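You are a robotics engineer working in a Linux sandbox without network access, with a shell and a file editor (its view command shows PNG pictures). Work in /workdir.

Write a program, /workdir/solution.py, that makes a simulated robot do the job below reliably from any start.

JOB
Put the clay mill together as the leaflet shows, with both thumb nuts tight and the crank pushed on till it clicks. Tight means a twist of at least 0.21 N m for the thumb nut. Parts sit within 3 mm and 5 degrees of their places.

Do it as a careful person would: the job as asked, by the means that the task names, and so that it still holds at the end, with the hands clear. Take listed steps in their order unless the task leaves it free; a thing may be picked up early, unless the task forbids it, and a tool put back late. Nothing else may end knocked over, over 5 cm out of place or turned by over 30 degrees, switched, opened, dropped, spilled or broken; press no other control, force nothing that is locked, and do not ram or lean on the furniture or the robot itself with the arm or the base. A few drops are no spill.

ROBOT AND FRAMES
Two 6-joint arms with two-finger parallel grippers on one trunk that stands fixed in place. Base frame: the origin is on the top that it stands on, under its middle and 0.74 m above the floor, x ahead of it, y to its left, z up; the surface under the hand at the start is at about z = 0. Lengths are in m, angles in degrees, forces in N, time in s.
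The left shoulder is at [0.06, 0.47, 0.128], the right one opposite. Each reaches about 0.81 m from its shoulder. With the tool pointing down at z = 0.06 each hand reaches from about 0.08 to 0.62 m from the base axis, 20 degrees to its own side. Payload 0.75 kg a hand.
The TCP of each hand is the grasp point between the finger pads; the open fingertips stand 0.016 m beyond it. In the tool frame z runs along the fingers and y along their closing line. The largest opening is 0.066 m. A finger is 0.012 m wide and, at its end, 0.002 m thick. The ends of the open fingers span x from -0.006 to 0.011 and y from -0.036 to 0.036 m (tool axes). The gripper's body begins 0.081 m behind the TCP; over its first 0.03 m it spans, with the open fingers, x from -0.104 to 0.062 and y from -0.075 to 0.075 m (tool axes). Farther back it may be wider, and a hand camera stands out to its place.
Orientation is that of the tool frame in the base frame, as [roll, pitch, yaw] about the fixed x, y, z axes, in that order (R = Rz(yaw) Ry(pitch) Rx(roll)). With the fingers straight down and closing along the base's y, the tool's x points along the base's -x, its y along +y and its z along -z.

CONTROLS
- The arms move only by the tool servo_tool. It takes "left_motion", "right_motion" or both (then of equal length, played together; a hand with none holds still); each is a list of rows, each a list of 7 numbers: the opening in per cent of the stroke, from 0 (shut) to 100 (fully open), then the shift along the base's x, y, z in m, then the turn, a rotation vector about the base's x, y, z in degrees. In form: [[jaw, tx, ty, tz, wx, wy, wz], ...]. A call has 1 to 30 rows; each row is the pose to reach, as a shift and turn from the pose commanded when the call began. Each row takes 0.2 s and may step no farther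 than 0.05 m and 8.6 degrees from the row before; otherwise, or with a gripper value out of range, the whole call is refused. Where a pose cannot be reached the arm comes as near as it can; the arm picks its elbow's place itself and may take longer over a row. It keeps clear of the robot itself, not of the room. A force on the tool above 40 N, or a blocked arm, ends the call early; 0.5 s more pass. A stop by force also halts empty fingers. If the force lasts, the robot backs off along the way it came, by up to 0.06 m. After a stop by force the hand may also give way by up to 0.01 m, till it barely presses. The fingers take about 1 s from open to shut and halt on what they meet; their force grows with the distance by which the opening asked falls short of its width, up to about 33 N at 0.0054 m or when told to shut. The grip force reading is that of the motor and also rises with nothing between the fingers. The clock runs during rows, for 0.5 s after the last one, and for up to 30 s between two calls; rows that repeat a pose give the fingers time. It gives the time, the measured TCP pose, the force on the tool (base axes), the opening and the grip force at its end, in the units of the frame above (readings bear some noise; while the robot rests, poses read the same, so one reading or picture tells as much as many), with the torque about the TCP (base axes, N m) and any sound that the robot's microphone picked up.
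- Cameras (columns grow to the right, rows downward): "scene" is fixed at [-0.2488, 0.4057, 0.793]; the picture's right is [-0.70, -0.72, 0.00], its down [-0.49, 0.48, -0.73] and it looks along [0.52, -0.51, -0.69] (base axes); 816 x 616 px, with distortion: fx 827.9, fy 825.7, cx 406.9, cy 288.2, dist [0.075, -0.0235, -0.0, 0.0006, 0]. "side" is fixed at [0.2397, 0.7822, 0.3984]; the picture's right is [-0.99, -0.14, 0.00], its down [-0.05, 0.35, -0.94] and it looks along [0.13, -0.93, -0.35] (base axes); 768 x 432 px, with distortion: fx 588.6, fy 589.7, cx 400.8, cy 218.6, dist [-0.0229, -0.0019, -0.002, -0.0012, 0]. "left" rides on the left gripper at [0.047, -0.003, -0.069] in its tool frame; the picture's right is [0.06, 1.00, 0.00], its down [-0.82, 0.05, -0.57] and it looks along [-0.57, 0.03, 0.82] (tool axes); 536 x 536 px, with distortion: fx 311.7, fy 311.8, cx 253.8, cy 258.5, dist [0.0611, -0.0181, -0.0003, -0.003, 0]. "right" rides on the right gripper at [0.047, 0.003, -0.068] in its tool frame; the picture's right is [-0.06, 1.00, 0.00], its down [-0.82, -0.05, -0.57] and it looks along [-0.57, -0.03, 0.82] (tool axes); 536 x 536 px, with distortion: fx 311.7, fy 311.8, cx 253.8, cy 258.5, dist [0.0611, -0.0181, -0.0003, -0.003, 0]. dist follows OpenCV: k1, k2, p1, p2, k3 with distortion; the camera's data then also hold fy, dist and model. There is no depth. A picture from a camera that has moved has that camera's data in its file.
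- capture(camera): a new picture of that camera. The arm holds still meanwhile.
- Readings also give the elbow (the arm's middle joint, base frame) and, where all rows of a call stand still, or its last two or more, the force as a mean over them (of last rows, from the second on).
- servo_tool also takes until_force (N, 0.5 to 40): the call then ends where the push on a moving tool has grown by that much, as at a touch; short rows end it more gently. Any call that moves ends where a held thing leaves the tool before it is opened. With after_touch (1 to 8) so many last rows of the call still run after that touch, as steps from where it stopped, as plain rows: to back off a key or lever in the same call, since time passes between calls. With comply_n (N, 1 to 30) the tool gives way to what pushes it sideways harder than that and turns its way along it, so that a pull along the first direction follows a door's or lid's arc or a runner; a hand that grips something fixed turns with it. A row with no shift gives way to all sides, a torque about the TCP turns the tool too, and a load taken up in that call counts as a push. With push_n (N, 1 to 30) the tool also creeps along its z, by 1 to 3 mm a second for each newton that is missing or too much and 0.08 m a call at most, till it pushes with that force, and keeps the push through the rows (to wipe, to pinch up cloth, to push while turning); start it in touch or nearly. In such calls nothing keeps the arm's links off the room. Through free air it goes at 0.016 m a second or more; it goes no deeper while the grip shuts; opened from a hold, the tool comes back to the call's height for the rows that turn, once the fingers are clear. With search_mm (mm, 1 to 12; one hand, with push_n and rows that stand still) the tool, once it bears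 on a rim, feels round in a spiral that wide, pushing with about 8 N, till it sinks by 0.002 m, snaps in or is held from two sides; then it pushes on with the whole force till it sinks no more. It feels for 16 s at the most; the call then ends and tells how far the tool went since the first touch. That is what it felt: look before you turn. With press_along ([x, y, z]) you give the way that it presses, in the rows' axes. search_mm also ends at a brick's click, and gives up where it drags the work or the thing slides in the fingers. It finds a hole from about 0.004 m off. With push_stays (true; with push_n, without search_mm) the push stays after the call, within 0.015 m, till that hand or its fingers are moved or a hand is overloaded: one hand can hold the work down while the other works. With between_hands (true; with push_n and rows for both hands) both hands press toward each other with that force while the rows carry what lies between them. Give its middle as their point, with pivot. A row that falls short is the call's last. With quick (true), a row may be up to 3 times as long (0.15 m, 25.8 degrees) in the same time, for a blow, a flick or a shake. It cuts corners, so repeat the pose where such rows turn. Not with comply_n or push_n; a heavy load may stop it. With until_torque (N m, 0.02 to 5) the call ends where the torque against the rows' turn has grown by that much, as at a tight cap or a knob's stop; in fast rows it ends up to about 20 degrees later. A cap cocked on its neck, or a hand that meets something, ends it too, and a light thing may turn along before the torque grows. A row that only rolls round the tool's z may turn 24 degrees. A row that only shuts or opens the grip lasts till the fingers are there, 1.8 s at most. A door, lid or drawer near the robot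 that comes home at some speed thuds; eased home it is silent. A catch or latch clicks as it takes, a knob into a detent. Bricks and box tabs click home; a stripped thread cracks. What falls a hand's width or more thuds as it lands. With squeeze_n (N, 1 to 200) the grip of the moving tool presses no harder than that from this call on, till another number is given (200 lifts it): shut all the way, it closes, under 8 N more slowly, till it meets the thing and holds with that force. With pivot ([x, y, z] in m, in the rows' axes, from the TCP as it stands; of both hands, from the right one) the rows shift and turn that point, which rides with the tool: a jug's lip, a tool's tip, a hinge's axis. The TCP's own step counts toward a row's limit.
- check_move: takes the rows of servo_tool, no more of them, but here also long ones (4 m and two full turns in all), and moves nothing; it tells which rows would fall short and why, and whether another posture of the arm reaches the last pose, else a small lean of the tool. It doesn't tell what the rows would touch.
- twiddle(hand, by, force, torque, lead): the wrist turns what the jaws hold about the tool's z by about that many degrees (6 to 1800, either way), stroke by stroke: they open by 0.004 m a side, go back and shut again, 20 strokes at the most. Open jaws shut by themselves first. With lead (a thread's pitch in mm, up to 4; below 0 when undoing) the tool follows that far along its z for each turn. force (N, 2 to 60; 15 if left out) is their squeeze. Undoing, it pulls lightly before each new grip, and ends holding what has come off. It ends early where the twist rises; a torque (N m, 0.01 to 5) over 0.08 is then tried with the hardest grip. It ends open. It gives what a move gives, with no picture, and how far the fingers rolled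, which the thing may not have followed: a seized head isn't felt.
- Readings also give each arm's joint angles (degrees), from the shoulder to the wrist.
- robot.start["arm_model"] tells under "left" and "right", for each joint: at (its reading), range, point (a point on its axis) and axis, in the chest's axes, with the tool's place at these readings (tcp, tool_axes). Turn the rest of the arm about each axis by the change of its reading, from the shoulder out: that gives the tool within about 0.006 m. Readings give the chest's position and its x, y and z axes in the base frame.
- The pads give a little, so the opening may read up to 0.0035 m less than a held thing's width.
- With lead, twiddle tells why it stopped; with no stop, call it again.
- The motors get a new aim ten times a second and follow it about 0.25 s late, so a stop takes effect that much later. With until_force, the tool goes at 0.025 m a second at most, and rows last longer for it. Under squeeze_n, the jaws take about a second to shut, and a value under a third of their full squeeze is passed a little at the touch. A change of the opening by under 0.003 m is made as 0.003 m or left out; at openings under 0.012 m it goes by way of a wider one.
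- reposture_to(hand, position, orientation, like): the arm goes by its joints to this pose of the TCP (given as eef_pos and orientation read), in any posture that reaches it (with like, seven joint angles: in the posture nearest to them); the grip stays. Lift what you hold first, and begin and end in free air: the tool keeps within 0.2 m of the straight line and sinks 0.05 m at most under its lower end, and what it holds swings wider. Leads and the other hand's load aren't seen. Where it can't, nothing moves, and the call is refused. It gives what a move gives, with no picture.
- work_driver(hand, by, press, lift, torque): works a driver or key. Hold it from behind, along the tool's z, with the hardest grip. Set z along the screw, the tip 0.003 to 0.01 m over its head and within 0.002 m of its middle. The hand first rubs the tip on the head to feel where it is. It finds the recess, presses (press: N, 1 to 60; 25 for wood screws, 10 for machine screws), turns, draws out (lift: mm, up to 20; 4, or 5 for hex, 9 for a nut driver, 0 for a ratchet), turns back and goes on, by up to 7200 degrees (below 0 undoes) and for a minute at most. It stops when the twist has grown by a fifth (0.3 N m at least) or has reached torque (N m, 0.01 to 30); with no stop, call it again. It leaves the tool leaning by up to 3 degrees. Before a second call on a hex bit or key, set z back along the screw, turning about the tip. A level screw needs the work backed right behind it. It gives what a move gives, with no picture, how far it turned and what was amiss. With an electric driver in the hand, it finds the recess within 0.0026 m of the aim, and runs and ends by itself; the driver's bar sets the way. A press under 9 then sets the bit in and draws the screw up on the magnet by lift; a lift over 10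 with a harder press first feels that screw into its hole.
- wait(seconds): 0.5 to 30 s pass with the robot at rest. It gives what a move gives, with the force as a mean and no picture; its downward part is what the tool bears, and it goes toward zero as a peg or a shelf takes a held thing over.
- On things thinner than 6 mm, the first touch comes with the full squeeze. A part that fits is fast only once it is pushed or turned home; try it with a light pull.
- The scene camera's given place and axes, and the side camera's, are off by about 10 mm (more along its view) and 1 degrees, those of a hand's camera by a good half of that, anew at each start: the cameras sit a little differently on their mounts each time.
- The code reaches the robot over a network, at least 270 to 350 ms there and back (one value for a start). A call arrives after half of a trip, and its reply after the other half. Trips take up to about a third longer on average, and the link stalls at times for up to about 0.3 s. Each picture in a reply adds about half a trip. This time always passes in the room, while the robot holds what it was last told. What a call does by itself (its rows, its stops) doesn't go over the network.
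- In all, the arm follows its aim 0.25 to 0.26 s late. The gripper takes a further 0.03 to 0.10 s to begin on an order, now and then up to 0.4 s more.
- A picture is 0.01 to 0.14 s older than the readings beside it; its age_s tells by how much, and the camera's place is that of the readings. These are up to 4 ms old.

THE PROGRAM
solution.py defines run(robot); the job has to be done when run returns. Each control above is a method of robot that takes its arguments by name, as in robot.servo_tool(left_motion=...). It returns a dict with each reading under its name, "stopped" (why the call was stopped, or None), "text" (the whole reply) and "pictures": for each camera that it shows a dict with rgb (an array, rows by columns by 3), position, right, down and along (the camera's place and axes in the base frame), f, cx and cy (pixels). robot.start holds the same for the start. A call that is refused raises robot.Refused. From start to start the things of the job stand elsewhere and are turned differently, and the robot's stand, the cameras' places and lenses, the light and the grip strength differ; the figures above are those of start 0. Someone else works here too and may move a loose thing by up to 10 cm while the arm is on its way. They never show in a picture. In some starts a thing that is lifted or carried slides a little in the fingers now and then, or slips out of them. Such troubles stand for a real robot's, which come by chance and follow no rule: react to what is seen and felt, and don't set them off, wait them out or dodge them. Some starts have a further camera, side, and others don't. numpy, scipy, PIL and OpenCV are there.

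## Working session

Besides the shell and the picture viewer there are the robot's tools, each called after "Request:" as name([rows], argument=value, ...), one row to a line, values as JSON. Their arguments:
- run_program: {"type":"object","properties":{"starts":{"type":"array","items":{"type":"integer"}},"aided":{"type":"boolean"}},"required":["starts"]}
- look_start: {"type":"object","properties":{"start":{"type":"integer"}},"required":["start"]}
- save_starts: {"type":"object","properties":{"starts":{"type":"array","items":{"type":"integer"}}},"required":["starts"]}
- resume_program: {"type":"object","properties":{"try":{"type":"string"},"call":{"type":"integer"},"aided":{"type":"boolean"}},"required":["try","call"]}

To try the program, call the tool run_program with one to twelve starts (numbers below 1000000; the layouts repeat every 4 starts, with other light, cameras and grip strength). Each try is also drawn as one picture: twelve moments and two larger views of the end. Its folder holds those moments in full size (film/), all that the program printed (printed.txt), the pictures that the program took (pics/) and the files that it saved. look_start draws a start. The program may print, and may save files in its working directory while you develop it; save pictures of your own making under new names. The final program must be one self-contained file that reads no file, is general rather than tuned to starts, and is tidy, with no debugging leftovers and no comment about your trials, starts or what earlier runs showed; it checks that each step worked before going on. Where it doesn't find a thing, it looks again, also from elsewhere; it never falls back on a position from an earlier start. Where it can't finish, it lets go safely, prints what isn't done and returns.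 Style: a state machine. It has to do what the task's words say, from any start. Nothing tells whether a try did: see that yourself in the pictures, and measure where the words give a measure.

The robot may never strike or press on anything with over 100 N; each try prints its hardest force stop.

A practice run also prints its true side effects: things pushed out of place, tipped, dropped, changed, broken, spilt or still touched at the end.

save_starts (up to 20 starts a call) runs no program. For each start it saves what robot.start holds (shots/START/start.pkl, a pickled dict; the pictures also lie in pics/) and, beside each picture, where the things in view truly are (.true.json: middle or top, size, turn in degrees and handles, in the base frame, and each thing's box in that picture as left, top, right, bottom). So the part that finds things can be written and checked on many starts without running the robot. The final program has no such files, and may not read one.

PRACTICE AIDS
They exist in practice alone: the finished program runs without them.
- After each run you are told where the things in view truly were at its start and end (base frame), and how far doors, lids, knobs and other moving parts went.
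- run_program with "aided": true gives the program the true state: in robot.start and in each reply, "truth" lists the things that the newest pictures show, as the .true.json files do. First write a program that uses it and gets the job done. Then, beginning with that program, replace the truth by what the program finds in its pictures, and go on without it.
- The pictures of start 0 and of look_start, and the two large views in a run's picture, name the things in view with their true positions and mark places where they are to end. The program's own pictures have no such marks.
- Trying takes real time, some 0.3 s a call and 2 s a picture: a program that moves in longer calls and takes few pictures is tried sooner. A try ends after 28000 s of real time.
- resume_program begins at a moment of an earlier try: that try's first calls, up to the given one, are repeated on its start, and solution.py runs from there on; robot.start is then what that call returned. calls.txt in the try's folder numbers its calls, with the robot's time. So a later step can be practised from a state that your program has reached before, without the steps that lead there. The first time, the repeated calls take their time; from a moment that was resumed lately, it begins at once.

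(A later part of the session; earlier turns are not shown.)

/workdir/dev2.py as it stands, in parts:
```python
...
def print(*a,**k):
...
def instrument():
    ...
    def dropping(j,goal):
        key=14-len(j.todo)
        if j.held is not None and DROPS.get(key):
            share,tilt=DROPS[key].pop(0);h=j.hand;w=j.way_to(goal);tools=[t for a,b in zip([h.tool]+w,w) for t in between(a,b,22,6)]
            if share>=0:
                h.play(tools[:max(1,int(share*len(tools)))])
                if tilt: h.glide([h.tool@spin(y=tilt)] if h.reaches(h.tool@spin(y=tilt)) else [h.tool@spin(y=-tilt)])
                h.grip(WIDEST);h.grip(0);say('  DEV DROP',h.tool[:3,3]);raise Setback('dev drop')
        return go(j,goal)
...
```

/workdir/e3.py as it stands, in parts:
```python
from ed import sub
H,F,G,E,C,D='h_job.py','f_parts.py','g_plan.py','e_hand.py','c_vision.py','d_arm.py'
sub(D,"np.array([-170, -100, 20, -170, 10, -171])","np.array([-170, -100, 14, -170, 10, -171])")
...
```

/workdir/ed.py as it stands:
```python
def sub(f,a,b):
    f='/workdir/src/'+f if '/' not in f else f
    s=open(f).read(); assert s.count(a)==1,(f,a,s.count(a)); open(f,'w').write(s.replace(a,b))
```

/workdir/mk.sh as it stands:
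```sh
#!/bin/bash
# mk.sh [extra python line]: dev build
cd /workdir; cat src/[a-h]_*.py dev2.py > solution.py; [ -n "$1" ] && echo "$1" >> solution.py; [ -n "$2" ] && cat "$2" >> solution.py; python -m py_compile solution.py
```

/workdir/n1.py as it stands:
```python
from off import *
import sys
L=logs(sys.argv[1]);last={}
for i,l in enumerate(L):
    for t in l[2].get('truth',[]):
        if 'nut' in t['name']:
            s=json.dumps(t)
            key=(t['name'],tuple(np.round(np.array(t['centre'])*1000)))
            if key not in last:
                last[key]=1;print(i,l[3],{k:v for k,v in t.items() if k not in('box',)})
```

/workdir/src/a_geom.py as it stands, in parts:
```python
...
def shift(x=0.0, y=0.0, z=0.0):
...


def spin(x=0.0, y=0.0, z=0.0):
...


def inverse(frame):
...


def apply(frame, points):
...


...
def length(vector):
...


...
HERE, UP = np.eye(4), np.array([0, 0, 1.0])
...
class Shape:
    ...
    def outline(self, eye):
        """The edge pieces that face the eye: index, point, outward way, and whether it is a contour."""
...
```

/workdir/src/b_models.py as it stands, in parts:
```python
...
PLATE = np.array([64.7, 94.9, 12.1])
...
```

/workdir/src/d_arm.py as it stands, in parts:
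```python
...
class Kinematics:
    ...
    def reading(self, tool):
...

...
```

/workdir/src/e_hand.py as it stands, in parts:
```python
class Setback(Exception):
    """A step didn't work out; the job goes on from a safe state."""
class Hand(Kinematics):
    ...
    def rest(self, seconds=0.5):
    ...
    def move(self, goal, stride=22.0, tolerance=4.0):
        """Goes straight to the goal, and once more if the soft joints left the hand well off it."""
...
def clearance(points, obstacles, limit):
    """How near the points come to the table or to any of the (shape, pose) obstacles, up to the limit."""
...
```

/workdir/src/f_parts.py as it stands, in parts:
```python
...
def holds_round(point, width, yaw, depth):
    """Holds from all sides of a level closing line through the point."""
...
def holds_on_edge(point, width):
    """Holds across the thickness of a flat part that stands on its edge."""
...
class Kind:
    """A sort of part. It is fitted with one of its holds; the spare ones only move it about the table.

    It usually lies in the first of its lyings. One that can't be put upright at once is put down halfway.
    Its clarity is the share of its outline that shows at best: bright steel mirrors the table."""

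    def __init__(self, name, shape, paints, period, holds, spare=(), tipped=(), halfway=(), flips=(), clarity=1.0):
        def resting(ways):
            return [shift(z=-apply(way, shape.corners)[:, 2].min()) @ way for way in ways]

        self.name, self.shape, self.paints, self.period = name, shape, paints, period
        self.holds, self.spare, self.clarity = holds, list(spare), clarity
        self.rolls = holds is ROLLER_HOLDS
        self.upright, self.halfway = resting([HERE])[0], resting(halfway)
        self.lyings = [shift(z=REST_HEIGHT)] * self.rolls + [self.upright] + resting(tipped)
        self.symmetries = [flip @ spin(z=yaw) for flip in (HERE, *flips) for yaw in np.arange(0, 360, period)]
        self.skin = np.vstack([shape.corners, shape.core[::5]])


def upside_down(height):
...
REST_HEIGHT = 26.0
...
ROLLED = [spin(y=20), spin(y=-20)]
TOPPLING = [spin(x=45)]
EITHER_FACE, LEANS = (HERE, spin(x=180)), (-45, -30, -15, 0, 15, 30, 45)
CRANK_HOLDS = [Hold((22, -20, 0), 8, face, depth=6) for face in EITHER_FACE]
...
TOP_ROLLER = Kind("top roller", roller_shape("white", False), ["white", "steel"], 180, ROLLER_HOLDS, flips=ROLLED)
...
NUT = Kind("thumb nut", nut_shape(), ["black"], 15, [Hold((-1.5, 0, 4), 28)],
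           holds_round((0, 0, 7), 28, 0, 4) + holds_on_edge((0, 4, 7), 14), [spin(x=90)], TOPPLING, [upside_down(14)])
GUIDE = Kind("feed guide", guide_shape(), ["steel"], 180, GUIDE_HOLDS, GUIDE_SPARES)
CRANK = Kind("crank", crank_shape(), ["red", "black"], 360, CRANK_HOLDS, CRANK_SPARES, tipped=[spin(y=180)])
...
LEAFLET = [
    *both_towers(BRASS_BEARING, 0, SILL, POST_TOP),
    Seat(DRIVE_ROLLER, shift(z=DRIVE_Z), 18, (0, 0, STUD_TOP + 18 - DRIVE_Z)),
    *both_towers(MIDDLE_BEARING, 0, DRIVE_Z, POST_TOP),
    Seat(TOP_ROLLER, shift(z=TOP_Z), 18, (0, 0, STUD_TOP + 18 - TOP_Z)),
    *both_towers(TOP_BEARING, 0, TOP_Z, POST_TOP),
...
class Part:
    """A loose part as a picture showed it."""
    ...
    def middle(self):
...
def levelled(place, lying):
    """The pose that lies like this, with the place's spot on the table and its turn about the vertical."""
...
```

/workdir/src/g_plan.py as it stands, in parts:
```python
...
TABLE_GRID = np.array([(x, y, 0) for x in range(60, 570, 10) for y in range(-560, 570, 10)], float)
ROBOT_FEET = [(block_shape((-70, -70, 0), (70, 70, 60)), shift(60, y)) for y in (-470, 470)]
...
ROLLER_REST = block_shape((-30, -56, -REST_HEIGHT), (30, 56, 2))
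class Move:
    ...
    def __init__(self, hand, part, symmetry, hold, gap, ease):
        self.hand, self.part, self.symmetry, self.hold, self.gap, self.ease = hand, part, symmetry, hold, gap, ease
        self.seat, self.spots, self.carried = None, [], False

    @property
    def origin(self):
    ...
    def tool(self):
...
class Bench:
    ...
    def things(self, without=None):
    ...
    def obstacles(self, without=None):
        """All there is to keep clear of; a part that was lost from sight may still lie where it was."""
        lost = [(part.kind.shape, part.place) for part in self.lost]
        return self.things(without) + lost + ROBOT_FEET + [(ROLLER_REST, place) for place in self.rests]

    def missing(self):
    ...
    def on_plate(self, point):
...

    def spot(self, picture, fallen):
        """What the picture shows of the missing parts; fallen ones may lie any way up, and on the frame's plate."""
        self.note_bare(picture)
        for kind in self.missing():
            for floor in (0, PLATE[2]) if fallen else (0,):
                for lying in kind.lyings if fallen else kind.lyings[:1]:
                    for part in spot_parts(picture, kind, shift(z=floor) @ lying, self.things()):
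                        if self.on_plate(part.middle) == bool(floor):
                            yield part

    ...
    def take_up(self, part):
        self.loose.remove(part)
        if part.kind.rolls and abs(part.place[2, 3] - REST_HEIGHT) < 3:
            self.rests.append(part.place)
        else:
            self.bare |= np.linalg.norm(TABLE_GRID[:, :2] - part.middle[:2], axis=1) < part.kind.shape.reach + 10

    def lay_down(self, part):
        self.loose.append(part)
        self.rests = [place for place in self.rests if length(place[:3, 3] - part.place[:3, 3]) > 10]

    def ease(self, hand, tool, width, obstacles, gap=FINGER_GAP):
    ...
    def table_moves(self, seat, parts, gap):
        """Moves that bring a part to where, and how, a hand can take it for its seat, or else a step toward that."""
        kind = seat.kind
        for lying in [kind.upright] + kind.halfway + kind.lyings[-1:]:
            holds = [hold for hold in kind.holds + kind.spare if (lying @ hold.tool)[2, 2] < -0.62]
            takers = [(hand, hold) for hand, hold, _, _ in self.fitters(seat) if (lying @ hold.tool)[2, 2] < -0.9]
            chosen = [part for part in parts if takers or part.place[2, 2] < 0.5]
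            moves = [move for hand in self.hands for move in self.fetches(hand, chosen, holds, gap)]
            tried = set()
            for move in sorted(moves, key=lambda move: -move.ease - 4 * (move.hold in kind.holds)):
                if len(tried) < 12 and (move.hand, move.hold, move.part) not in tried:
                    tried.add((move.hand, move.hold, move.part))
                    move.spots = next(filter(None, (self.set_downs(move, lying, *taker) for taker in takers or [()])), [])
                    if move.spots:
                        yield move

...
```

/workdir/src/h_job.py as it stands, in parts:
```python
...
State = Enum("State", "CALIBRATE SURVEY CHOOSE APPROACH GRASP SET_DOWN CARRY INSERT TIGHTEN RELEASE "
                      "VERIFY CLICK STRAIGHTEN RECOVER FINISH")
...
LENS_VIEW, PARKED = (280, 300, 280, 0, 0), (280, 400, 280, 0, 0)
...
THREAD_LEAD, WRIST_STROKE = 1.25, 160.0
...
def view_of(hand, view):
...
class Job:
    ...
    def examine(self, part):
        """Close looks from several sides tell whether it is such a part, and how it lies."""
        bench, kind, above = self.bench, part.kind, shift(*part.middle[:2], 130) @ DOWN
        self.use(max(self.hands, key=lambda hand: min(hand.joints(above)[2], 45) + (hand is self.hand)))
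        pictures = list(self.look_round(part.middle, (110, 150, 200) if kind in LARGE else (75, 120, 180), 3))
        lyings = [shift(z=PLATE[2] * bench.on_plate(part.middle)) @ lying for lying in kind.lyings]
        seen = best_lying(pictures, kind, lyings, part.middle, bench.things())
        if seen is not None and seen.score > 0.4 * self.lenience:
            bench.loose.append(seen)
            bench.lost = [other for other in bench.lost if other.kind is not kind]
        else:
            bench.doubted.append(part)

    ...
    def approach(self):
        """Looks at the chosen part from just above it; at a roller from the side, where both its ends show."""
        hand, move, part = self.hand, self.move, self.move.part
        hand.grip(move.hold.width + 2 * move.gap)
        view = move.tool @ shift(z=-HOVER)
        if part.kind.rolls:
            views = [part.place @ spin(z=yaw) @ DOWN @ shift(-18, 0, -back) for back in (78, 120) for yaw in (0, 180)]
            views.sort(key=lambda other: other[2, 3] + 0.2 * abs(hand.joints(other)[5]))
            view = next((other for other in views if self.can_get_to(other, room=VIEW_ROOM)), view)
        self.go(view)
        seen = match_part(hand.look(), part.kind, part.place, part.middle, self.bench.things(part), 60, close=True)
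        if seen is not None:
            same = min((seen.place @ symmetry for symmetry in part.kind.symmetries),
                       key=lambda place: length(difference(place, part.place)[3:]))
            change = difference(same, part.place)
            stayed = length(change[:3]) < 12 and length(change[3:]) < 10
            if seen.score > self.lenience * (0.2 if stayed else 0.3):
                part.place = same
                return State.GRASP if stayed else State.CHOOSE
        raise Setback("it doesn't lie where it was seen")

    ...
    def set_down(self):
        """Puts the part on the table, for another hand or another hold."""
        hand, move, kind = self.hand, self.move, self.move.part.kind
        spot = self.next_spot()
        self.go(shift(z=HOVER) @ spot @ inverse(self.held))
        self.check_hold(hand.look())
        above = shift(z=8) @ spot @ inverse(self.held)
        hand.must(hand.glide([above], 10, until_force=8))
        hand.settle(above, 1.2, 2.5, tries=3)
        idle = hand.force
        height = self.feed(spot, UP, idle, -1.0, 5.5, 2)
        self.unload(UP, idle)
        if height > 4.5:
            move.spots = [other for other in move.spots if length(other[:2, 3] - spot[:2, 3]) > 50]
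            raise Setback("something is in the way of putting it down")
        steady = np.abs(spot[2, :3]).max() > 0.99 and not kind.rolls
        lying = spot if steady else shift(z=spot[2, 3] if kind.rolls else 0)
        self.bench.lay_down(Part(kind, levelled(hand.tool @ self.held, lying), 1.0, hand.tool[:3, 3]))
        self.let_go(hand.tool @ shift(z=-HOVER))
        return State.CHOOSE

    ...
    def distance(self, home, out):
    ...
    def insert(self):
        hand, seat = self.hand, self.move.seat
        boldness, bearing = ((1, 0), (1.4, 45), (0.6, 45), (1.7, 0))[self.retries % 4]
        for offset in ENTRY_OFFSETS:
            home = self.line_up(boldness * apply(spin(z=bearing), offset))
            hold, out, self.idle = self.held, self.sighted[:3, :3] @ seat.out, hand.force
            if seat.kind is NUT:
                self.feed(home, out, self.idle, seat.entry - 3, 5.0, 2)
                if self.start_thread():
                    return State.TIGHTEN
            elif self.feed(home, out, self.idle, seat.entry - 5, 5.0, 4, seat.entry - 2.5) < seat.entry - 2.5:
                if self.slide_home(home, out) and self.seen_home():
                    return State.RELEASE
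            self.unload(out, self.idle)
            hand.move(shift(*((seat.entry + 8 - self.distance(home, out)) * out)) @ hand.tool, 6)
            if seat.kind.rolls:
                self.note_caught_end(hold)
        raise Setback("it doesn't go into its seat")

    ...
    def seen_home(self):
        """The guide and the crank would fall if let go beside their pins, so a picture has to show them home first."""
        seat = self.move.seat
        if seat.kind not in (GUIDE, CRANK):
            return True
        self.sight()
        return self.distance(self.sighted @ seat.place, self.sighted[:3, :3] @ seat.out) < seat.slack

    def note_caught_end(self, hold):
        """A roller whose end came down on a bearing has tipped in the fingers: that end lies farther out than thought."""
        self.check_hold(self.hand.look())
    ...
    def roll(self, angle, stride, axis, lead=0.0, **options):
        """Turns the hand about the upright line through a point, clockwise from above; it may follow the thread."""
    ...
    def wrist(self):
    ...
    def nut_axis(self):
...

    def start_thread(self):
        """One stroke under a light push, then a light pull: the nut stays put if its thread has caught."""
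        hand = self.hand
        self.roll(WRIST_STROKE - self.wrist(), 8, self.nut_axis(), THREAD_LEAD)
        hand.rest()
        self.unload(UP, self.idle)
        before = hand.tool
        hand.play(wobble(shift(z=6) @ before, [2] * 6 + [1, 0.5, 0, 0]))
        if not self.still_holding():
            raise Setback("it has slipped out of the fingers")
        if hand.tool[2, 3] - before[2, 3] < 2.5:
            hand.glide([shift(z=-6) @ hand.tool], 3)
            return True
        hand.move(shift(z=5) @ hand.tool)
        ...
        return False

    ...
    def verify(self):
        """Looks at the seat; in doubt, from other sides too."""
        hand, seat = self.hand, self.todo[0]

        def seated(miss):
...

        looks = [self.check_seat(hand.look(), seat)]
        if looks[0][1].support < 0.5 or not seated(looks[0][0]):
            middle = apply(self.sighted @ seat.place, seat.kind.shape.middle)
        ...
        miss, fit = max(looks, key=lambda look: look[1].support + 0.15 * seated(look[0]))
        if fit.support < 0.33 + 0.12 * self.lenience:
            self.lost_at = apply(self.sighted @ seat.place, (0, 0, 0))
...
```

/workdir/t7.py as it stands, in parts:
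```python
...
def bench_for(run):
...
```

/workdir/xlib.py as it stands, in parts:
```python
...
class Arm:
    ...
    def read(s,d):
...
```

```bash
cd /workdir && cp -r src bak/src_022 && cat dry.py && cat > e4.py <<'E'
from ed import sub
# rests
sub('g_plan.py','''        """All there is to keep clear of; a part that was lost from sight may still lie where it was."""
        lost = [(part.kind.shape, part.place) for part in self.lost]
        return self.things(without) + lost + ROBOT_FEET + [(ROLLER_REST, place) for place in self.rests]
''','''        """All there is to keep clear of, but for a part and what it lies on. One lost from sight may still lie where it was."""
        lost = [(part.kind.shape, part.place) for part in self.lost]
        rests = [] if without and self.on_rest(without.middle) else self.rests
        return self.things(without) + lost + ROBOT_FEET + [(ROLLER_REST, place) for place in rests]
''')
sub('g_plan.py','''    def spot(self, picture, fallen):''','''    def on_rest(self, point):
        return any(np.all(np.abs(apply(inverse(place), point)[:2]) < (42, 60)) for place in self.rests)

    def spot(self, picture, fallen):''')
sub('g_plan.py','''        if part.kind.rolls and abs(part.place[2, 3] - REST_HEIGHT) < 3:
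            self.rests.append(part.place)
        else:
            self.bare |= np.linalg.norm(TABLE_GRID[:, :2] - part.middle[:2], axis=1) < part.kind.shape.reach + 10

    def lay_down(self, part):
        self.loose.append(part)
        self.rests = [place for place in self.rests if length(place[:3, 3] - part.place[:3, 3]) > 10]
''','''        if self.on_rest(part.middle):
            return
        if part.kind.rolls and abs(part.place[2, 3] - REST_HEIGHT) < 3:
            self.rests.append(part.place)
        else:
            self.bare |= np.linalg.norm(TABLE_GRID[:, :2] - part.middle[:2], axis=1) < part.kind.shape.reach + 10
''')
sub('g_plan.py','''        self.seat, self.spots, self.carried = None, [], False
''','''        self.seat, self.spots, self.carried = None, [], False
        self.amiss = HERE       # how the part turned out to be held otherwise than it looked
''')
sub('h_job.py','''        lyings = [shift(z=PLATE[2] * bench.on_plate(part.middle)) @ lying for lying in kind.lyings]
''','''        lyings = [shift(z=PLATE[2] * bench.on_plate(part.middle)) @ lying for lying in kind.lyings]
        if kind.rolls and bench.on_rest(part.middle):
            lyings = [shift(z=REST_HEIGHT)]
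''')
sub('h_job.py','''        self.bench.lay_down(Part(kind, levelled(hand.tool @ self.held, lying), 1.0, hand.tool[:3, 3]))
''','''        self.bench.loose.append(Part(kind, levelled(hand.tool @ self.held, lying) @ move.amiss, 1.0, hand.tool[:3, 3]))
''')
# verify
sub('h_job.py','''        """Looks at the seat; in doubt, from other sides too."""''','''        """Looks at the seat; in doubt, from other sides too. The drive roller lends the empty seat above it some outline."""''')
sub('h_job.py','''        if fit.support < 0.33 + 0.12 * self.lenience:''','''        if fit.support < (0.52 if seat.kind is TOP_ROLLER else 0.33 + 0.12 * self.lenience):''')
sub('h_job.py','''        if looks[0][1].support < 0.5 or not''','''        if looks[0][1].support < 0.55 or not''')
# nut
sub('f_parts.py','''    Its clarity is the share of its outline that shows at best: bright steel mirrors the table."""

    def __init__(self, name, shape, paints, period, holds, spare=(), tipped=(), halfway=(), flips=(), clarity=1.0):''','''    After one of its flips it fits just as well; after a false flip it only looks the same.
    Its clarity is the share of its outline that shows at best: bright steel mirrors the table."""

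    def __init__(self, name, shape, paints, period, holds, spare=(), tipped=(), halfway=(), flips=(), false_flips=(), clarity=1.0):''')
sub('f_parts.py','''        self.skin = np.vstack''','''        self.likenesses = [flip @ symmetry for flip in (HERE, *false_flips) for symmetry in self.symmetries]
        self.skin = np.vstack''')
sub('f_parts.py','''holds_on_edge((0, 4, 7), 14), [spin(x=90)], TOPPLING, [upside_down(14)])''','''holds_on_edge((0, 4, 7), 14), [spin(y=90)], TOPPLING, false_flips=[NUT_FLIP])''')
sub('f_parts.py','''TOPPLING = [spin(x=45)]
''','''TOPPLING, NUT_FLIP = [spin(x=45)], upside_down(14)
''')
sub('h_job.py','''            same = min((seen.place @ symmetry for symmetry in part.kind.symmetries),''','''            same = min((seen.place @ likeness for likeness in part.kind.likenesses),''')
sub('h_job.py','''                if self.start_thread():''','''                if self.start_thread(home):''')
sub('h_job.py','''    def start_thread(self):
        """One stroke under a light push, then a light pull: the nut stays put if its thread has caught."""
        hand = self.hand
        self.roll(WRIST_STROKE - self.wrist(), 8, self.nut_axis(), THREAD_LEAD)
        hand.rest()
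''','''    def start_thread(self, home):
        """One stroke under a light push, then a light pull: the nut stays put if its thread has caught.

        One that slides all the way down the stud, and up again, is upside down."""
        hand = self.hand
        self.roll(WRIST_STROKE - self.wrist(), 8, self.nut_axis(), THREAD_LEAD)
        hand.rest()
        slid_down = self.distance(home, UP) < 2.5
''')
sub('h_job.py','''            return True
        hand.move(shift(z=5) @ hand.tool)
''','''            return True
        if slid_down:
            self.move.amiss = NUT_FLIP
            raise Setback("it is upside down")
        hand.move(shift(z=5) @ hand.tool)
''')
E
python e4.py; grep -n "lay_down" src/* *.py | head
```

```text
from lib import *
import t7
from t7 import bench_for
G=t7.__dict__
def play(h,tools,**o):
    for t in tools:
        if not h.reaches(t,-8): h.reply=dict(stopped='dry reach %s'%h.joints(t));return False
    h.read=h.reading(tools[-1]);return True
def grip(h,o,**k): h.jaw=100*o/WIDEST;h.opening=o if o else J.move.hold.width-0.5;return True
Hand.play=play;Hand.grip=grip;Hand.rest=lambda h,*a:None;Hand.look=lambda h:None;Hand.can_follow=lambda h,w:True
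import lib;lib.match_part=lambda p,k,l,s,b,r,close:Part(k,l,1,s);Job.last_look=lambda j:True;Job.check_hold=lambda j,p:None;Job.sight=lambda j:None
def feed(j,home,out,idle,goal,*a):
    d=j.distance(home,out);g=max(goal-0.1,0);j.hand.play([shift(*((g-d)*out))@j.hand.tool]);return g
Job.feed=feed;Job.start_thread=lambda j:True;
def tighten(j): j.tight=True;return State.RELEASE
Job.tighten=tighten
click=Job.click
def click_(j): j.hand.clicked=True;click(j);return j.straighten()
Job.click=click_
Job.check_seat=lambda j,p,s:(np.zeros(6),Fit(HERE,support=1,shown=1));Job.survey=lambda j:(print('   lost',j.todo[0].name),State.FINISH)[1]
ch=Job.choose
def choose(j):
    o=ch(j)
    if o is State.APPROACH: j.count+=1;j.txt.append('%s%s%s'%(j.move.hand.side[0],'*' if j.move.hold not in j.move.part.kind.holds else '',j.move.spots[0][:2,3].astype(int).tolist() if j.move.spots else ''))
    return o
Job.choose=choose
def shuffle(B,rng):
    parts=B.loose;B.loose=[];B.frame=shift(*rng.uniform(-12,12,2))@B.frame@spin(z=rng.uniform(-6,6));B.bare[:]=True
    for p in sorted(parts,key=lambda p:p.kind not in LARGE):
        for i in range(200):
            T=shift(*rng.uniform(-1,1,2)*(30 if p.kind.holds is ROLLER_HOLDS else 70))@p.place@spin(z=rng.uniform(-30,30))
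            if 100<T[0,3]<520 and clearance(apply(T,p.kind.skin),B.obstacles(),30)>24: break
        else: T=p.place
        p.place=T;B.loose.append(p)
for a in sys.argv[1:]:
    run,_,seed=a.partition(':');t=time.time()
    J,B=bench_for('runs/008_start'+run);J.count=0;J.txt=[]
    if seed: shuffle(B,np.random.default_rng(int(seed)))
    for h in J.hands: h.read=h.reading(view_of(h,PARKED));h.force=np.zeros(3)
    J.run(State.CHOOSE);print(a,J.count,'%.0fs'%(time.time()-t),' '.join(J.txt) if not seed else '')
e4.py:20:    def lay_down(self, part):
e4.py:39:sub('h_job.py','''        self.bench.lay_down(Part(kind, levelled(hand.tool @ self.held, lying), 1.0, hand.tool[:3, 3]))
solution.py:1371:    def lay_down(self, part):
solution.py:1803:        self.bench.lay_down(Part(kind, levelled(hand.tool @ self.held, lying), 1.0, hand.tool[:3, 3]))
```

```bash
cd /workdir && sed -i 's/Job.start_thread=lambda j:True;/Job.start_thread=lambda j,h:True;/' dry.py && cat > dry2.py <<'E'
import sys
A=sys.argv[1:];sys.argv=sys.argv[:1]
exec(open('dry.py').read())
rng=np.random.default_rng(int(A[0]))
for i in range(int(A[1])):
    run=rng.choice(['0','2','9','3']);t=time.time()
    J,B=bench_for('runs/008_start'+run);J.count=0;J.txt=[];k=int(rng.choice([10,11]))
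    B.fitted=LEAFLET[:k];J.todo=LEAFLET[k:k+1];nuts=[p for p in B.loose if p.kind is NUT];n=nuts[rng.integers(2)]
    B.rests=[p.place for p in B.loose if p.kind.rolls];B.loose=[p for p in B.loose if p.kind in(GUIDE,CRANK)];B.bare[:]=True
    flip=rng.random()<.5
    for _ in range(100):
        c=n.middle[:2] if rng.random()<.6 else np.array([140,40.])
        T=shift(*(c+rng.uniform(-50,50,2)))@spin(z=rng.uniform(0,360))@(NUT_FLIP if flip else NUT.lyings[-1])
        if clearance(apply(T,NUT.skin),B.obstacles(),30)>5 and T[0,3]<500: break
    n.place=T;B.loose.append(n)
    for h in J.hands: h.read=h.reading(view_of(h,PARKED));h.force=np.zeros(3)
    J.run(State.CHOOSE);print(run,k,'flip' if flip else 'edge',T[:2,3].round(),J.count,'%.0fs'%(time.time()-t),' '.join(J.txt[:8]),flush=True)
E
export OPENBLAS_NUM_THREADS=1; (timeout 500 python dry2.py 1 16 > /tmp/d1 2>&1 &  timeout 500 python dry2.py 2 16 > /tmp/d2 2>&1; wait); grep -v "put together" /tmp/d1 /tmp/d2
```

```text
/tmp/d1:Setback at thumb nut (left), in CHOOSE: no hand can take it
/tmp/d1:   lost thumb nut (left)
/tmp/d1:Not done: thumb nut (left)
/tmp/d1:2 11 flip [121.  32.] 0 1s 
/tmp/d1:3 10 edge [484. 197.] 3 10s l*[457, 184] l[140, -20] r
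/tmp/d1:Setback at thumb nut (left), in CHOOSE: no hand can take it
/tmp/d1:   lost thumb nut (left)
/tmp/d1:Not done: thumb nut (left)
/tmp/d1:2 11 flip [450. 173.] 0 1s 
/tmp/d1:Setback at thumb nut (right), in CHOOSE: no hand can take it
/tmp/d1:   lost thumb nut (right)
/tmp/d1:Not done: thumb nut (right)
/tmp/d1:2 10 flip [410. 415.] 0 1s 
/tmp/d1:Setback at thumb nut (left), in CHOOSE: no hand can take it
/tmp/d1:   lost thumb nut (left)
/tmp/d1:Not done: thumb nut (left)
/tmp/d1:2 11 flip [142.   2.] 0 1s 
/tmp/d1:2 10 edge [94. 43.] 2 6s l*[137, 64] r
/tmp/d1:2 10 edge [436. 237.] 3 11s l*[400, 164] l[140, -20] r
/tmp/d1:9 11 edge [464. 335.] 2 4s l*[380, 184] l
/tmp/d1:Setback at thumb nut (right), in CHOOSE: no hand can take it
/tmp/d1:   lost thumb nut (right)
/tmp/d1:Not done: thumb nut (right)
/tmp/d1:3 10 flip [451. 201.] 0 1s 
/tmp/d1:3 10 edge [446. 264.] 3 10s l*[400, 164] l[140, -20] r
/tmp/d1:Setback at thumb nut (left), in CHOOSE: no hand can take it
/tmp/d1:   lost thumb nut (left)
/tmp/d1:Not done: thumb nut (left)
/tmp/d1:3 11 flip [132.  49.] 0 1s 
/tmp/d1:0 10 edge [179.  56.] 2 10s l*[215, 82] r
/tmp/d1:9 11 edge [465. 283.] 2 4s l*[380, 164] l
/tmp/d1:0 11 edge [352.  97.] 3 11s l*[335, 62] l[140, -20] r
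/tmp/d1:9 10 edge [455. 332.] 3 11s l*[395, 220] l[140, 40] r
/tmp/d1:0 11 edge [124.  44.] 2 9s l*[137, 64] r
/tmp/d2:3 10 edge [469. 216.] 3 10s l*[455, 220] l[140, -20] r
/tmp/d2:Setback at thumb nut (left), in CHOOSE: no hand can take it
/tmp/d2:   lost thumb nut (left)
/tmp/d2:Not done: thumb nut (left)
/tmp/d2:2 11 flip [146.   5.] 0 1s 
/tmp/d2:9 11 edge [158.  29.] 2 10s r*[117, -64] l
/tmp/d2:2 10 edge [168.  22.] 2 6s r*[375, -182] r
/tmp/d2:Setback at thumb nut (right), in CHOOSE: no hand can take it
/tmp/d2:   lost thumb nut (right)
/tmp/d2:Not done: thumb nut (right)
/tmp/d2:0 10 flip [477. 257.] 0 1s 
/tmp/d2:9 10 edge [434. 326.] 3 10s l*[360, 164] l[140, 40] r
/tmp/d2:0 10 edge [140.  59.] 2 5s r*[140, -184] r
/tmp/d2:Setback at thumb nut (left), in CHOOSE: no hand can take it
/tmp/d2:   lost thumb nut (left)
/tmp/d2:Not done: thumb nut (left)
/tmp/d2:3 11 flip [428. 270.] 0 1s 
/tmp/d2:Setback at thumb nut (left), in CHOOSE: no hand can take it
/tmp/d2:   lost thumb nut (left)
/tmp/d2:Not done: thumb nut (left)
/tmp/d2:2 11 flip [149.  67.] 0 1s 
/tmp/d2:Setback at thumb nut (right), in CHOOSE: no hand can take it
/tmp/d2:   lost thumb nut (right)
/tmp/d2:Not done: thumb nut (right)
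/tmp/d2:3 10 flip [469. 154.] 0 1s 
/tmp/d2:Setback at thumb nut (left), in CHOOSE: no hand can take it
/tmp/d2:   lost thumb nut (left)
/tmp/d2:Not done: thumb nut (left)
/tmp/d2:3 11 flip [471. 193.] 0 1s 
/tmp/d2:0 11 edge [141.  86.] 2 5s l*[137, 64] r
/tmp/d2:Setback at thumb nut (left), in CHOOSE: no hand can take it
/tmp/d2:   lost thumb nut (left)
/tmp/d2:Not done: thumb nut (left)
/tmp/d2:0 11 flip [458. 252.] 0 1s 
/tmp/d2:9 11 edge [327. 253.] 2 5s l*[295, 160] l
/tmp/d2:Setback at thumb nut (right), in CHOOSE: no hand can take it
/tmp/d2:   lost thumb nut (right)
/tmp/d2:Not done: thumb nut (right)
/tmp/d2:3 10 flip [445. 244.] 0 1s 
/tmp/d2:Setback at thumb nut (right), in CHOOSE: no hand can take it
/tmp/d2:   lost thumb nut (right)
/tmp/d2:Not done: thumb nut (right)
/tmp/d2:9 10 flip [186.  -4.] 0 1s 
```

```bash
cd /workdir && python - <<'E'
from ed import sub
sub('f_parts.py','''           holds_round((0, 0, 7), 28, 0, 4) + holds_on_edge((0, 4, 7), 14), [spin(y=90)], TOPPLING, false_flips=[NUT_FLIP])''','''           holds_round((0, 0, 7), 28, 0, 4) + holds_round((0, 0, 4.5), 28, 0, 4.5) + holds_on_edge((0, 4, 7), 14),
           [spin(y=90)], TOPPLING, false_flips=[NUT_FLIP])''')
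E
export OPENBLAS_NUM_THREADS=1; (timeout 550 python dry2.py 1 16 > /tmp/d1 2>&1 &  timeout 550 python dry2.py 2 16 > /tmp/d2 2>&1; wait); grep -v "put together" /tmp/d1 /tmp/d2
```

```text
/tmp/d1:2 11 flip [121.  32.] 3 7s l*[133, 123] l*[137, 64] l
/tmp/d1:3 10 edge [484. 197.] 3 11s l*[457, 184] l[140, -20] r
/tmp/d1:2 11 flip [450. 173.] 3 3s l*[436, 146] l*[435, 162] l
/tmp/d1:2 10 flip [410. 415.] 4 9s l*[340, 187] l*[360, 164] l[140, -20] r
/tmp/d1:2 11 flip [142.   2.] 3 6s l*[133, 123] l*[137, 64] l
/tmp/d1:2 10 edge [94. 43.] 2 6s l*[137, 64] r
/tmp/d1:2 10 edge [436. 237.] 3 12s l*[400, 164] l[140, -20] r
/tmp/d1:9 11 edge [464. 335.] 2 5s l*[380, 184] l
/tmp/d1:3 10 flip [451. 201.] 4 8s l*[436, 166] l*[435, 162] l[140, -20] r
/tmp/d1:3 10 edge [446. 264.] 3 12s l*[400, 164] l[140, -20] r
/tmp/d1:3 11 flip [132.  49.] 3 7s l*[133, 123] l*[137, 64] l
/tmp/d1:0 10 edge [179.  56.] 2 12s l*[215, 82] r
/tmp/d1:9 11 edge [465. 283.] 2 6s l*[380, 164] l
/tmp/d1:0 11 edge [352.  97.] 3 13s l*[335, 62] l[140, -20] r
/tmp/d1:9 10 edge [455. 332.] 3 13s l*[395, 220] l[140, 40] r
/tmp/d1:0 11 edge [124.  44.] 2 10s l*[137, 64] r
/tmp/d2:3 10 edge [469. 216.] 3 12s l*[455, 220] l[140, -20] r
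/tmp/d2:Setback at thumb nut (left), in CHOOSE: no hand can take it
/tmp/d2:   lost thumb nut (left)
/tmp/d2:Not done: thumb nut (left)
/tmp/d2:2 11 flip [146.   5.] 0 2s 
/tmp/d2:9 11 edge [158.  29.] 2 9s r*[117, -64] l
/tmp/d2:2 10 edge [168.  22.] 2 5s r*[375, -182] r
/tmp/d2:0 10 flip [477. 257.] 4 8s l*[413, 140] l*[395, 102] l[140, -20] r
/tmp/d2:9 10 edge [434. 326.] 3 11s l*[360, 164] l[140, 40] r
/tmp/d2:0 10 edge [140.  59.] 2 7s r*[140, -184] r
/tmp/d2:3 11 flip [428. 270.] 3 3s l*[380, 167] l*[400, 144] l
/tmp/d2:2 11 flip [149.  67.] 3 5s l*[143, 106] l*[142, 104] l
/tmp/d2:3 10 flip [469. 154.] 4 8s l*[436, 146] l*[435, 162] l[140, -20] r
/tmp/d2:3 11 flip [471. 193.] 3 3s l*[456, 186] l*[437, 144] l
/tmp/d2:0 11 edge [141.  86.] 2 8s l*[137, 64] r
/tmp/d2:0 11 flip [458. 252.] 4 12s l*[380, 107] l*[380, 84] l[140, -20] r
/tmp/d2:9 11 edge [327. 253.] 2 7s l*[295, 160] l
/tmp/d2:3 10 flip [445. 244.] 4 10s l*[413, 180] l*[435, 162] l[140, -20] r
/tmp/d2:Setback at thumb nut (right), in CHOOSE: no hand can take it
/tmp/d2:   lost thumb nut (right)
/tmp/d2:Not done: thumb nut (right)
/tmp/d2:9 10 flip [186.  -4.] 0 34s 
```

```bash
cd /workdir && python - <<'E'
from ed import sub
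sub('g_plan.py','''        for lying in [kind.upright] + kind.halfway + kind.lyings[-1:]:
''','''        for lying in [kind.upright] + kind.halfway + kind.lyings[-1:] + kind.false_flips:
''')
sub('f_parts.py','''        self.likenesses = [flip @ symmetry for flip in (HERE, *false_flips) for symmetry in self.symmetries]
''','''        self.false_flips = list(false_flips)
        self.likenesses = [flip @ symmetry for flip in (HERE, *false_flips) for symmetry in self.symmetries]
''')
E
sed -e 's/flip=rng.random()<.5/flip=True/; s/if rng.random()<.6 else np.array(\[140,40.\])/if 0 else np.array([150,0.])/' dry2.py > dry3.py
export OPENBLAS_NUM_THREADS=1; (timeout 550 python dry3.py 1 14 > /tmp/d1 2>&1 &  timeout 550 python dry3.py 2 14 > /tmp/d2 2>&1; wait); grep -v "put together" /tmp/d1 /tmp/d2
```

```text
/tmp/d1:2 11 flip [114.  45.] 3 7s l*[133, 123] l*[137, 64] l
/tmp/d1:3 11 flip [183.  -9.] 4 20s r*[120, -147] r*[142, -124] r[140, 0] l
/tmp/d1:0 10 flip [154. -17.] 3 12s l*[233, 63] r*[137, -64] r
/tmp/d1:3 10 flip [145. -37.] 3 8s r*[143, -106] r*[142, -124] r
/tmp/d1:3 10 flip [175. -22.] 4 16s l*[143, 86] l*[142, 104] l[140, -20] r
/tmp/d1:2 10 flip [196.  22.] 4 13s l*[140, 40] l*[133, 123] l*[137, 64] r
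/tmp/d1:3 10 flip [197.   2.] 4 16s l*[140, 40] l*[133, 123] l*[137, 64] r
/tmp/d1:0 10 flip [178.  11.] 3 11s l*[253, 63] r*[137, -64] r
/tmp/d1:2 10 flip [146. -44.] 3 7s r*[327, -220] r*[340, -184] r
/tmp/d1:9 11 flip [159. -24.] 4 15s l*[120, 120] l*[113, 123] l*[135, 122] l
/tmp/d1:9 11 flip [175. -35.] 4 11s r*[123, -126] r*[82, -144] r[140, 0] l
/tmp/d1:9 10 flip [179. -31.] 3 9s r*[123, -126] r*[82, -144] r
/tmp/d1:2 10 flip [186.  36.] 3 10s l*[143, 106] l*[142, 104] r
/tmp/d1:0 10 flip [127. -49.] 3 12s l*[233, 63] r*[137, -64] r
/tmp/d2:3 10 flip [181. -41.] 3 8s r*[143, -106] r*[142, -124] r
/tmp/d2:2 11 flip [119. -44.] 4 17s r*[327, -220] r*[340, -184] r[140, 0] l
/tmp/d2:0 11 flip [115.  -7.] 3 8s r*[133, -123] r*[137, -64] r
/tmp/d2:9 11 flip [163.  47.] 3 5s l*[143, 106] l*[142, 104] l
/tmp/d2:2 10 flip [135.   1.] 3 7s l*[133, 123] l*[137, 64] r
/tmp/d2:0 11 flip [132.  42.] 3 12s l*[213, 63] r*[137, -64] r
/tmp/d2:9 11 flip [110. -30.] 4 10s r*[113, -123] r*[115, -122] r[140, -20] l
/tmp/d2:0 11 flip [185.  14.] 3 5s l*[143, -13] l*[142, 4] r
/tmp/d2:9 11 flip [186.  -6.] 5 30s r*[140, -60] r*[123, -126] r*[82, -144] r[140, 0] l
/tmp/d2:9 10 flip [183.  -0.] 4 16s l*[143, 106] l*[142, 104] l[140, 40] r
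/tmp/d2:9 10 flip [122. -40.] 3 5s r*[113, -123] r*[115, -122] r
/tmp/d2:9 11 flip [146.  40.] 3 5s l*[113, 123] l*[135, 122] l
/tmp/d2:2 10 flip [159.  27.] 3 6s l*[133, 123] l*[137, 64] r
/tmp/d2:3 10 flip [117. -32.] 3 6s r*[133, -123] r*[137, -64] r
```

```bash
cd /workdir && sed -i 's/h=j.hand;w=j.way_to(goal);tools/h=j.hand;w=j.way_to(goal) or [h.tool];tools/' dev2.py && cat > ex12.py <<'E'
def experiment(job,st):
    job.todo=job.todo[:N];job.run(st)
E
./mk.sh "RESUME=('022_start34',828);N=1" ex12.py
```

```text
(no output)
```

Request:
resume_program(try="022_start34", call=828, aided=true)

```text
start 34: the program ran to its end; ended at 2629 s after 255 calls; force stops 0; side effects: none; picture: runs/023_start34/film.png
truly, at the start (base frame, m): brass bearing middle [0.114, 0.137, 0.011], turned -129.0 degrees; middle bearing middle [0.307, 0.167, 0.019], turned -103.0 degrees; top bearing middle [0.165, 0.321, 0.016], turned -93.0 degrees; bridge bar middle [0.419, 0.072, 0.006], turned -55.0 degrees; brass bearing middle [0.192, 0.131, 0.011], turned -111.0 degrees; middle bearing middle [0.211, 0.235, 0.019], turned -104.0 degrees; top bearing middle [0.296, 0.31, 0.016], turned -94.0 degrees; bridge bar middle [0.382, 0.236, 0.006], turned -61.0 degrees; drive roller middle [0.119, -0.24, 0.026], turned 5.0 degrees; top roller middle [0.199, -0.222, 0.026], turned -175.0 degrees; feed guide middle [0.44, -0.34, 0.009], turned -60.0 degrees; thumb nut middle [0.46, 0.203, 0.007], turned -88.0 degrees; thumb nut middle [0.362, 0.369, 0.007], turned -123.0 degrees; crank middle [0.501, -0.158, 0.01], turned 1.0 degrees; header sign middle [0.225, -0.695, 0.044], turned 0.0 degrees; pegged heart middle [0.284, 0.501, 0.016], turned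 -92.0 degrees
truly, at the end (base frame, m): 
Setback at thumb nut (right), in INSERT: it is upside down
The clay mill is put together.
calls 1083 time 2628.9 cpu 14
```

```bash
cd /workdir && grep -v '!!check' runs/023_start34/debug.txt | cut -c1-190; python n1.py 023_start34 | awk '{print $1,$7,$8,$9,$15,$16,$17}' | awk 'NR%6==1' | tail -22; python n1.py 023_start34 | tail -1
```

```text
CHOOSE n=828 t=0 thumb nut (right) left
  chose 0.3s right [140.  40.   7.] ease 36.44 lean 0.0 yaw 119 w 28 spot []
APPROACH n=832 t=1959 thumb nut (right) right
  again 903_right GRASP [140.47  43.54   7.  ] -28.74 score 0.67
GRASP n=838 t=1972 thumb nut (right) right
  there 905_right [140.13  43.8    7.  ] -28.71 support 0.76
  hold 913_right 0.75 0.84 open 26.9 [-0.67  0.11 -2.62  0.02 -0.57  0.24]
CARRY n=848 t=1997 thumb nut (right) right
  hold 920_right 0.76 0.82 open 26.5 [  -0.99    0.03   -2.18    0.66    0.11 -137.04]
  sight 0.93 0.15 frame [-0.05  0.66  0.54  0.19 -0.04  0.14] off [-0.   -0.51 29.06  0.36  0.04 -0.1 ]
INSERT n=855 t=2014 thumb nut (right) right
  hold 922_right 0.74 0.82 open 26.5 [  -0.97   -0.01   -2.2     0.74    0.45 -137.04]
  sight 0.93 0.14 frame [-0.2   0.71  0.85  0.14 -0.02  0.14] off [-0.64  0.06 20.83  0.61 -0.35 -0.06]
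  lined [0. 0. 0.] [ 0.23 -0.07 13.64 -0.06  0.02 -0.04] [-1.7 -2.8 -0.8]
  feed to 6.1 -> 7.54 n 862 [ 0.63  0.88  7.55  0.22 -0.13  0.03] F [2.  3.  3.9]
  roll 319 True j6 158.64 [ 0.36 -1.15 -1.38] [0.1 1.2 1. ] 0.05 26.5
PRINT Setback at thumb nut (right), in INSERT: it is upside down
RECOVER n=868 t=2052 thumb nut (right) right
SET_DOWN n=871 t=2058 thumb nut (right) right
  hold 944_right 0.78 0.8 open 26.2 [  -0.93   -0.07   -2.23   -1.78    1.74 -137.02]
  feed to -1.0 -> 1.06 n 885 [ 0.04  0.7   1.06  0.14 -0.07  0.2 ] F [-0.8 -3.2  5. ]
CHOOSE n=889 t=2104 thumb nut (right) right
  chose 3.2s left [462. 202.   7.] ease 15.17 lean 0.0 yaw -60 w 28 spot [(array([140., -60.]), array([0., 0., 1.]))]
APPROACH n=893 t=2116 thumb nut (right) left
  again 964_left GRASP [460.46 201.68   7.  ] 6.65 score 0.65
GRASP n=897 t=2124 thumb nut (right) left
  there 967_left [460.09 201.5    7.  ] 6.51 support 0.74
  hold 976_left 0.82 0.78 open 26.9 [-2.44  0.26  1.24 -0.14  0.4   0.15]
SET_DOWN n=909 t=2154 thumb nut (right) left
  hold 986_left 0.77 0.78 open 26.9 [-2.52  0.22  1.31  0.07  0.13  0.15]
  feed to -1.0 -> 1.59 n 926 [-0.01 -2.83  1.59 -1.05 -0.22  0.14] F [0.2 6.  5.5]
CHOOSE n=930 t=2209 thumb nut (right) left
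  chose 0.3s right [140. -61.   7.] ease 36.95 lean 0.0 yaw 60 w 28 spot []
APPROACH n=934 t=2219 thumb nut (right) right
  again 1006_right GRASP [141.12 -57.15   7.  ] -117.85 score 0.65
GRASP n=938 t=2228 thumb nut (right) right
  there 1009_right [141.   -56.93   7.  ] -117.27 support 0.8
  hold 1017_right 0.75 0.81 open 26.5 [ 0.91  0.13 -2.22  0.2  -0.45 -0.03]
CARRY n=949 t=2254 thumb nut (right) right
  hold 1025_right 0.68 0.81 open 26.5 [   0.71   -0.03   -1.82    1.2     0.57 -137.22]
  sight 0.92 0.14 frame [-0.05  0.98  0.62  0.18 -0.07  0.15] off [-0.31  0.17 21.36 -0.22  0.82 -0.04]
INSERT n=958 t=2274 thumb nut (right) right
  hold 1027_right 0.69 0.81 open 26.5 [   0.63   -0.02   -1.61    1.32    0.78 -137.22]
  sight 0.93 0.14 frame [-0.11  0.96  0.71  0.17 -0.04  0.13] off [ 0.81  0.68 20.68  0.77  0.24  0.  ]
  lined [0. 0. 0.] [ 0.2   0.07 12.53 -0.32 -0.45 -0.13] [-1.1 -2.5 -0.8]
  feed to 6.1 -> 7.42 n 966 [ 0.45 -0.67  7.41 -0.25 -0.37 -0.08] F [ 0.  -0.5  4.1]
  roll 318 True j6 158.24 [ 0.17 -0.12  6.08] [0.6 1.5 7.8] 0.03 26.2
TIGHTEN n=973 t=2319 thumb nut (right) right
  roll -319 True j6 -158.48 False [3.2 7.1 1.3] -0.02 40.1
  sight 0.94 0.16 frame [ 0.08  1.06  0.58  0.2  -0.05  0.15]
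  seat 1048_right [ 0.4  -0.1   6.21 -0.25  0.47 -0.02] 0.78 1.0
  roll 320 True j6 159.03 [-0.55 -0.18  5.66] [-0.2 -2.3  2.1] 0.0 26.9
TIGHTEN n=988 t=2364 thumb nut (right) right
  roll -320 True j6 -158.99 False [2.  5.4 1.2] -0.02 39.8
  sight 0.93 0.16 frame [ 0.02  0.76  0.58  0.21 -0.05  0.14]
  seat 1065_right [ 0.32 -0.2   4.66 -0.2   0.32  0.02] 0.79 1.0
  roll 320 True j6 158.79 [-0.51 -0.1   4.29] [0.7 1.8 5.1] 0.06 26.5
TIGHTEN n=1005 t=2416 thumb nut (right) right
  roll -320 True j6 -158.94 False [3.3 6.9 2.1] -0.03 40.5
  sight 0.94 0.14 frame [-0.07  0.92  0.89  0.14 -0.03  0.13]
  seat 1082_right [ 0.43 -0.28  3.73 -0.19  0.2   0.04] 0.8 1.0
  roll 320 True j6 158.38 [-0.65 -0.35  4.05] [1.9 2.2 3.9] 0.06 26.2
TIGHTEN n=1020 t=2460 thumb nut (right) right
  roll -320 True j6 -159.09 False [2.3 5.6 0.7] 0.01 40.5
  sight 0.94 0.16 frame [-0.11  0.81  0.67  0.19 -0.06  0.15]
  seat 1098_right [ 0.43 -0.13  2.75 -0.22  0.41 -0.02] 0.77 1.0
  roll 320 True j6 158.45 [-0.6   0.11  2.25] [-0.6 -0.2  4.8] 0.05 26.9
TIGHTEN n=1037 t=2512 thumb nut (right) right
  roll -320 True j6 -158.77 False [2.2 5.4 1.2] -0.03 39.8
  sight 0.94 0.16 frame [-0.09  0.89  0.81  0.18 -0.09  0.14]
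  seat 1115_right [ 0.42 -0.26  1.52 -0.51  0.54 -0.02] 0.82 1.0
  roll 320 True j6 158.9 [-0.74 -0.38  1.47] [0.6 0.6 4.2] 0.04 26.2
TIGHTEN n=1053 t=2560 thumb nut (right) right
  roll -320 True j6 -158.62 False [2.4 4.3 1.2] 0.0 40.5
  sight 0.94 0.16 frame [ 0.1   0.79  0.79  0.18 -0.04  0.13]
  seat 1131_right [ 0.33 -0.32  0.09 -0.41  0.41 -0.04] 0.82 1.0
   !![1068 servo_tool] ['stopped in row 17 (right hand): the torque grew by the amount asked; the commanded pose is now the measured one']
  roll 320 False j6 77.25 [-0.83 -1.02  0.17] [-2.6 -3.7 -1.3] -0.24 26.5
  twist True [0.02, 0.03, 0.01, 0.04, 0.02, 0.07, 0.23, 0.35, 0.4, 0.53]
RELEASE n=1076 t=2615 thumb nut (right) right
VERIFY n=1079 t=2621 thumb nut (right) right
  sight 0.8 0.16 frame [-0.96  0.84  0.84 -0.19  0.13 -0.15]
  seat 1151_right [ 0.7  -0.59 -0.03 -0.07  0.04  0.01] 0.85 1.0
CHOOSE n=1080 t=2621  right
FINISH n=1080 t=2621  right
PRINT The clay mill is put together.
PRINT calls 1083 time 2628.9 cpu 14
0 [0.46, 0.203, 0.007], -88.0, 'tilt': 0,
21 [0.143, 0.051, 0.218], -35.0, 'tilt': 178,
29 [0.257, -0.093, 0.177], 67.0, 'tilt': 179,
40 [0.258, -0.091, 0.168], 108.0, 'tilt': 179,
47 [0.136, 0.047, 0.196], -175.0, 'tilt': 180,
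54 [0.139, 0.043, 0.011], -175.0, 'tilt': 177,
58 None {'name': 'thumb nut', 'centre': [0.139, 0.043, 0.007], 'size': [0.028, 0.028, 0.014], 'yaw': -176.0, 'tilt': 178, 'foot_top_z': [0.0, 0.015]}
```

```bash
cd /workdir && head -3 runs/023_start34/calls.txt; tail -3 runs/023_start34/calls.txt; ./mk.sh "RESUME=('022_start34',828);N=2" ex12.py
```

```text
1 1.3 s wait
2 3.7 s servo_tool
3 5.0 s wait
1081 2622.8 s wait
1082 2627.4 s servo_tool
1083 2628.9 s servo_tool
```

Request:
resume_program(try="022_start34", call=828, aided=true)

```text
start 34: the program ran to its end; ended at 3268 s after 495 calls; force stops 0; side effects: none; picture: runs/024_start34/film.png
truly, at the start (base frame, m): brass bearing middle [0.114, 0.137, 0.011], turned -129.0 degrees; middle bearing middle [0.307, 0.167, 0.019], turned -103.0 degrees; top bearing middle [0.165, 0.321, 0.016], turned -93.0 degrees; bridge bar middle [0.419, 0.072, 0.006], turned -55.0 degrees; brass bearing middle [0.192, 0.131, 0.011], turned -111.0 degrees; middle bearing middle [0.211, 0.235, 0.019], turned -104.0 degrees; top bearing middle [0.296, 0.31, 0.016], turned -94.0 degrees; bridge bar middle [0.382, 0.236, 0.006], turned -61.0 degrees; drive roller middle [0.119, -0.24, 0.026], turned 5.0 degrees; top roller middle [0.199, -0.222, 0.026], turned -175.0 degrees; feed guide middle [0.44, -0.34, 0.009], turned -60.0 degrees; thumb nut middle [0.46, 0.203, 0.007], turned -88.0 degrees; thumb nut middle [0.362, 0.369, 0.007], turned -123.0 degrees; crank middle [0.501, -0.158, 0.01], turned 1.0 degrees; header sign middle [0.225, -0.695, 0.044], turned 0.0 degrees; pegged heart middle [0.284, 0.501, 0.016], turned -92.0 degrees
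truly, at the end (base frame, m): brass bearing middle [0.28, -0.092, 0.061], turned 90.0 degrees; middle bearing middle [0.28, 0.072, 0.091], turned -90.0 degrees; top bearing middle [0.28, 0.072, 0.126], turned -90.0 degrees; bridge bar middle [0.279, 0.073, 0.149], turned -90.0 degrees; brass bearing middle [0.28, 0.072, 0.061], turned -90.0 degrees; middle bearing middle [0.28, -0.092, 0.091], turned 90.0 degrees; top bearing middle [0.28, -0.092, 0.126], turned 90.0 degrees; bridge bar middle [0.28, -0.093, 0.149], turned 90.0 degrees; drive roller middle [0.28, -0.022, 0.072], turned 0.0 degrees; top roller middle [0.28, -0.011, 0.11], turned -180.0 degrees; feed guide middle [0.44, -0.34, 0.009], turned -60.0 degrees; thumb nut middle [0.258, -0.092, 0.162], turned 33.0 degrees; thumb nut middle [0.258, 0.072, 0.162], turned 42.0 degrees; crank middle [0.501, -0.158, 0.01], turned 1.0 degrees; pegged heart middle [0.284, 0.501, 0.016], turned -92.0 degrees; pegged bear middle [0.23, 0.501, 0.016], turned -84.0 degrees
Setback at thumb nut (right), in INSERT: it is upside down
The clay mill is put together.
calls 1323 time 3268.3 cpu 24
```

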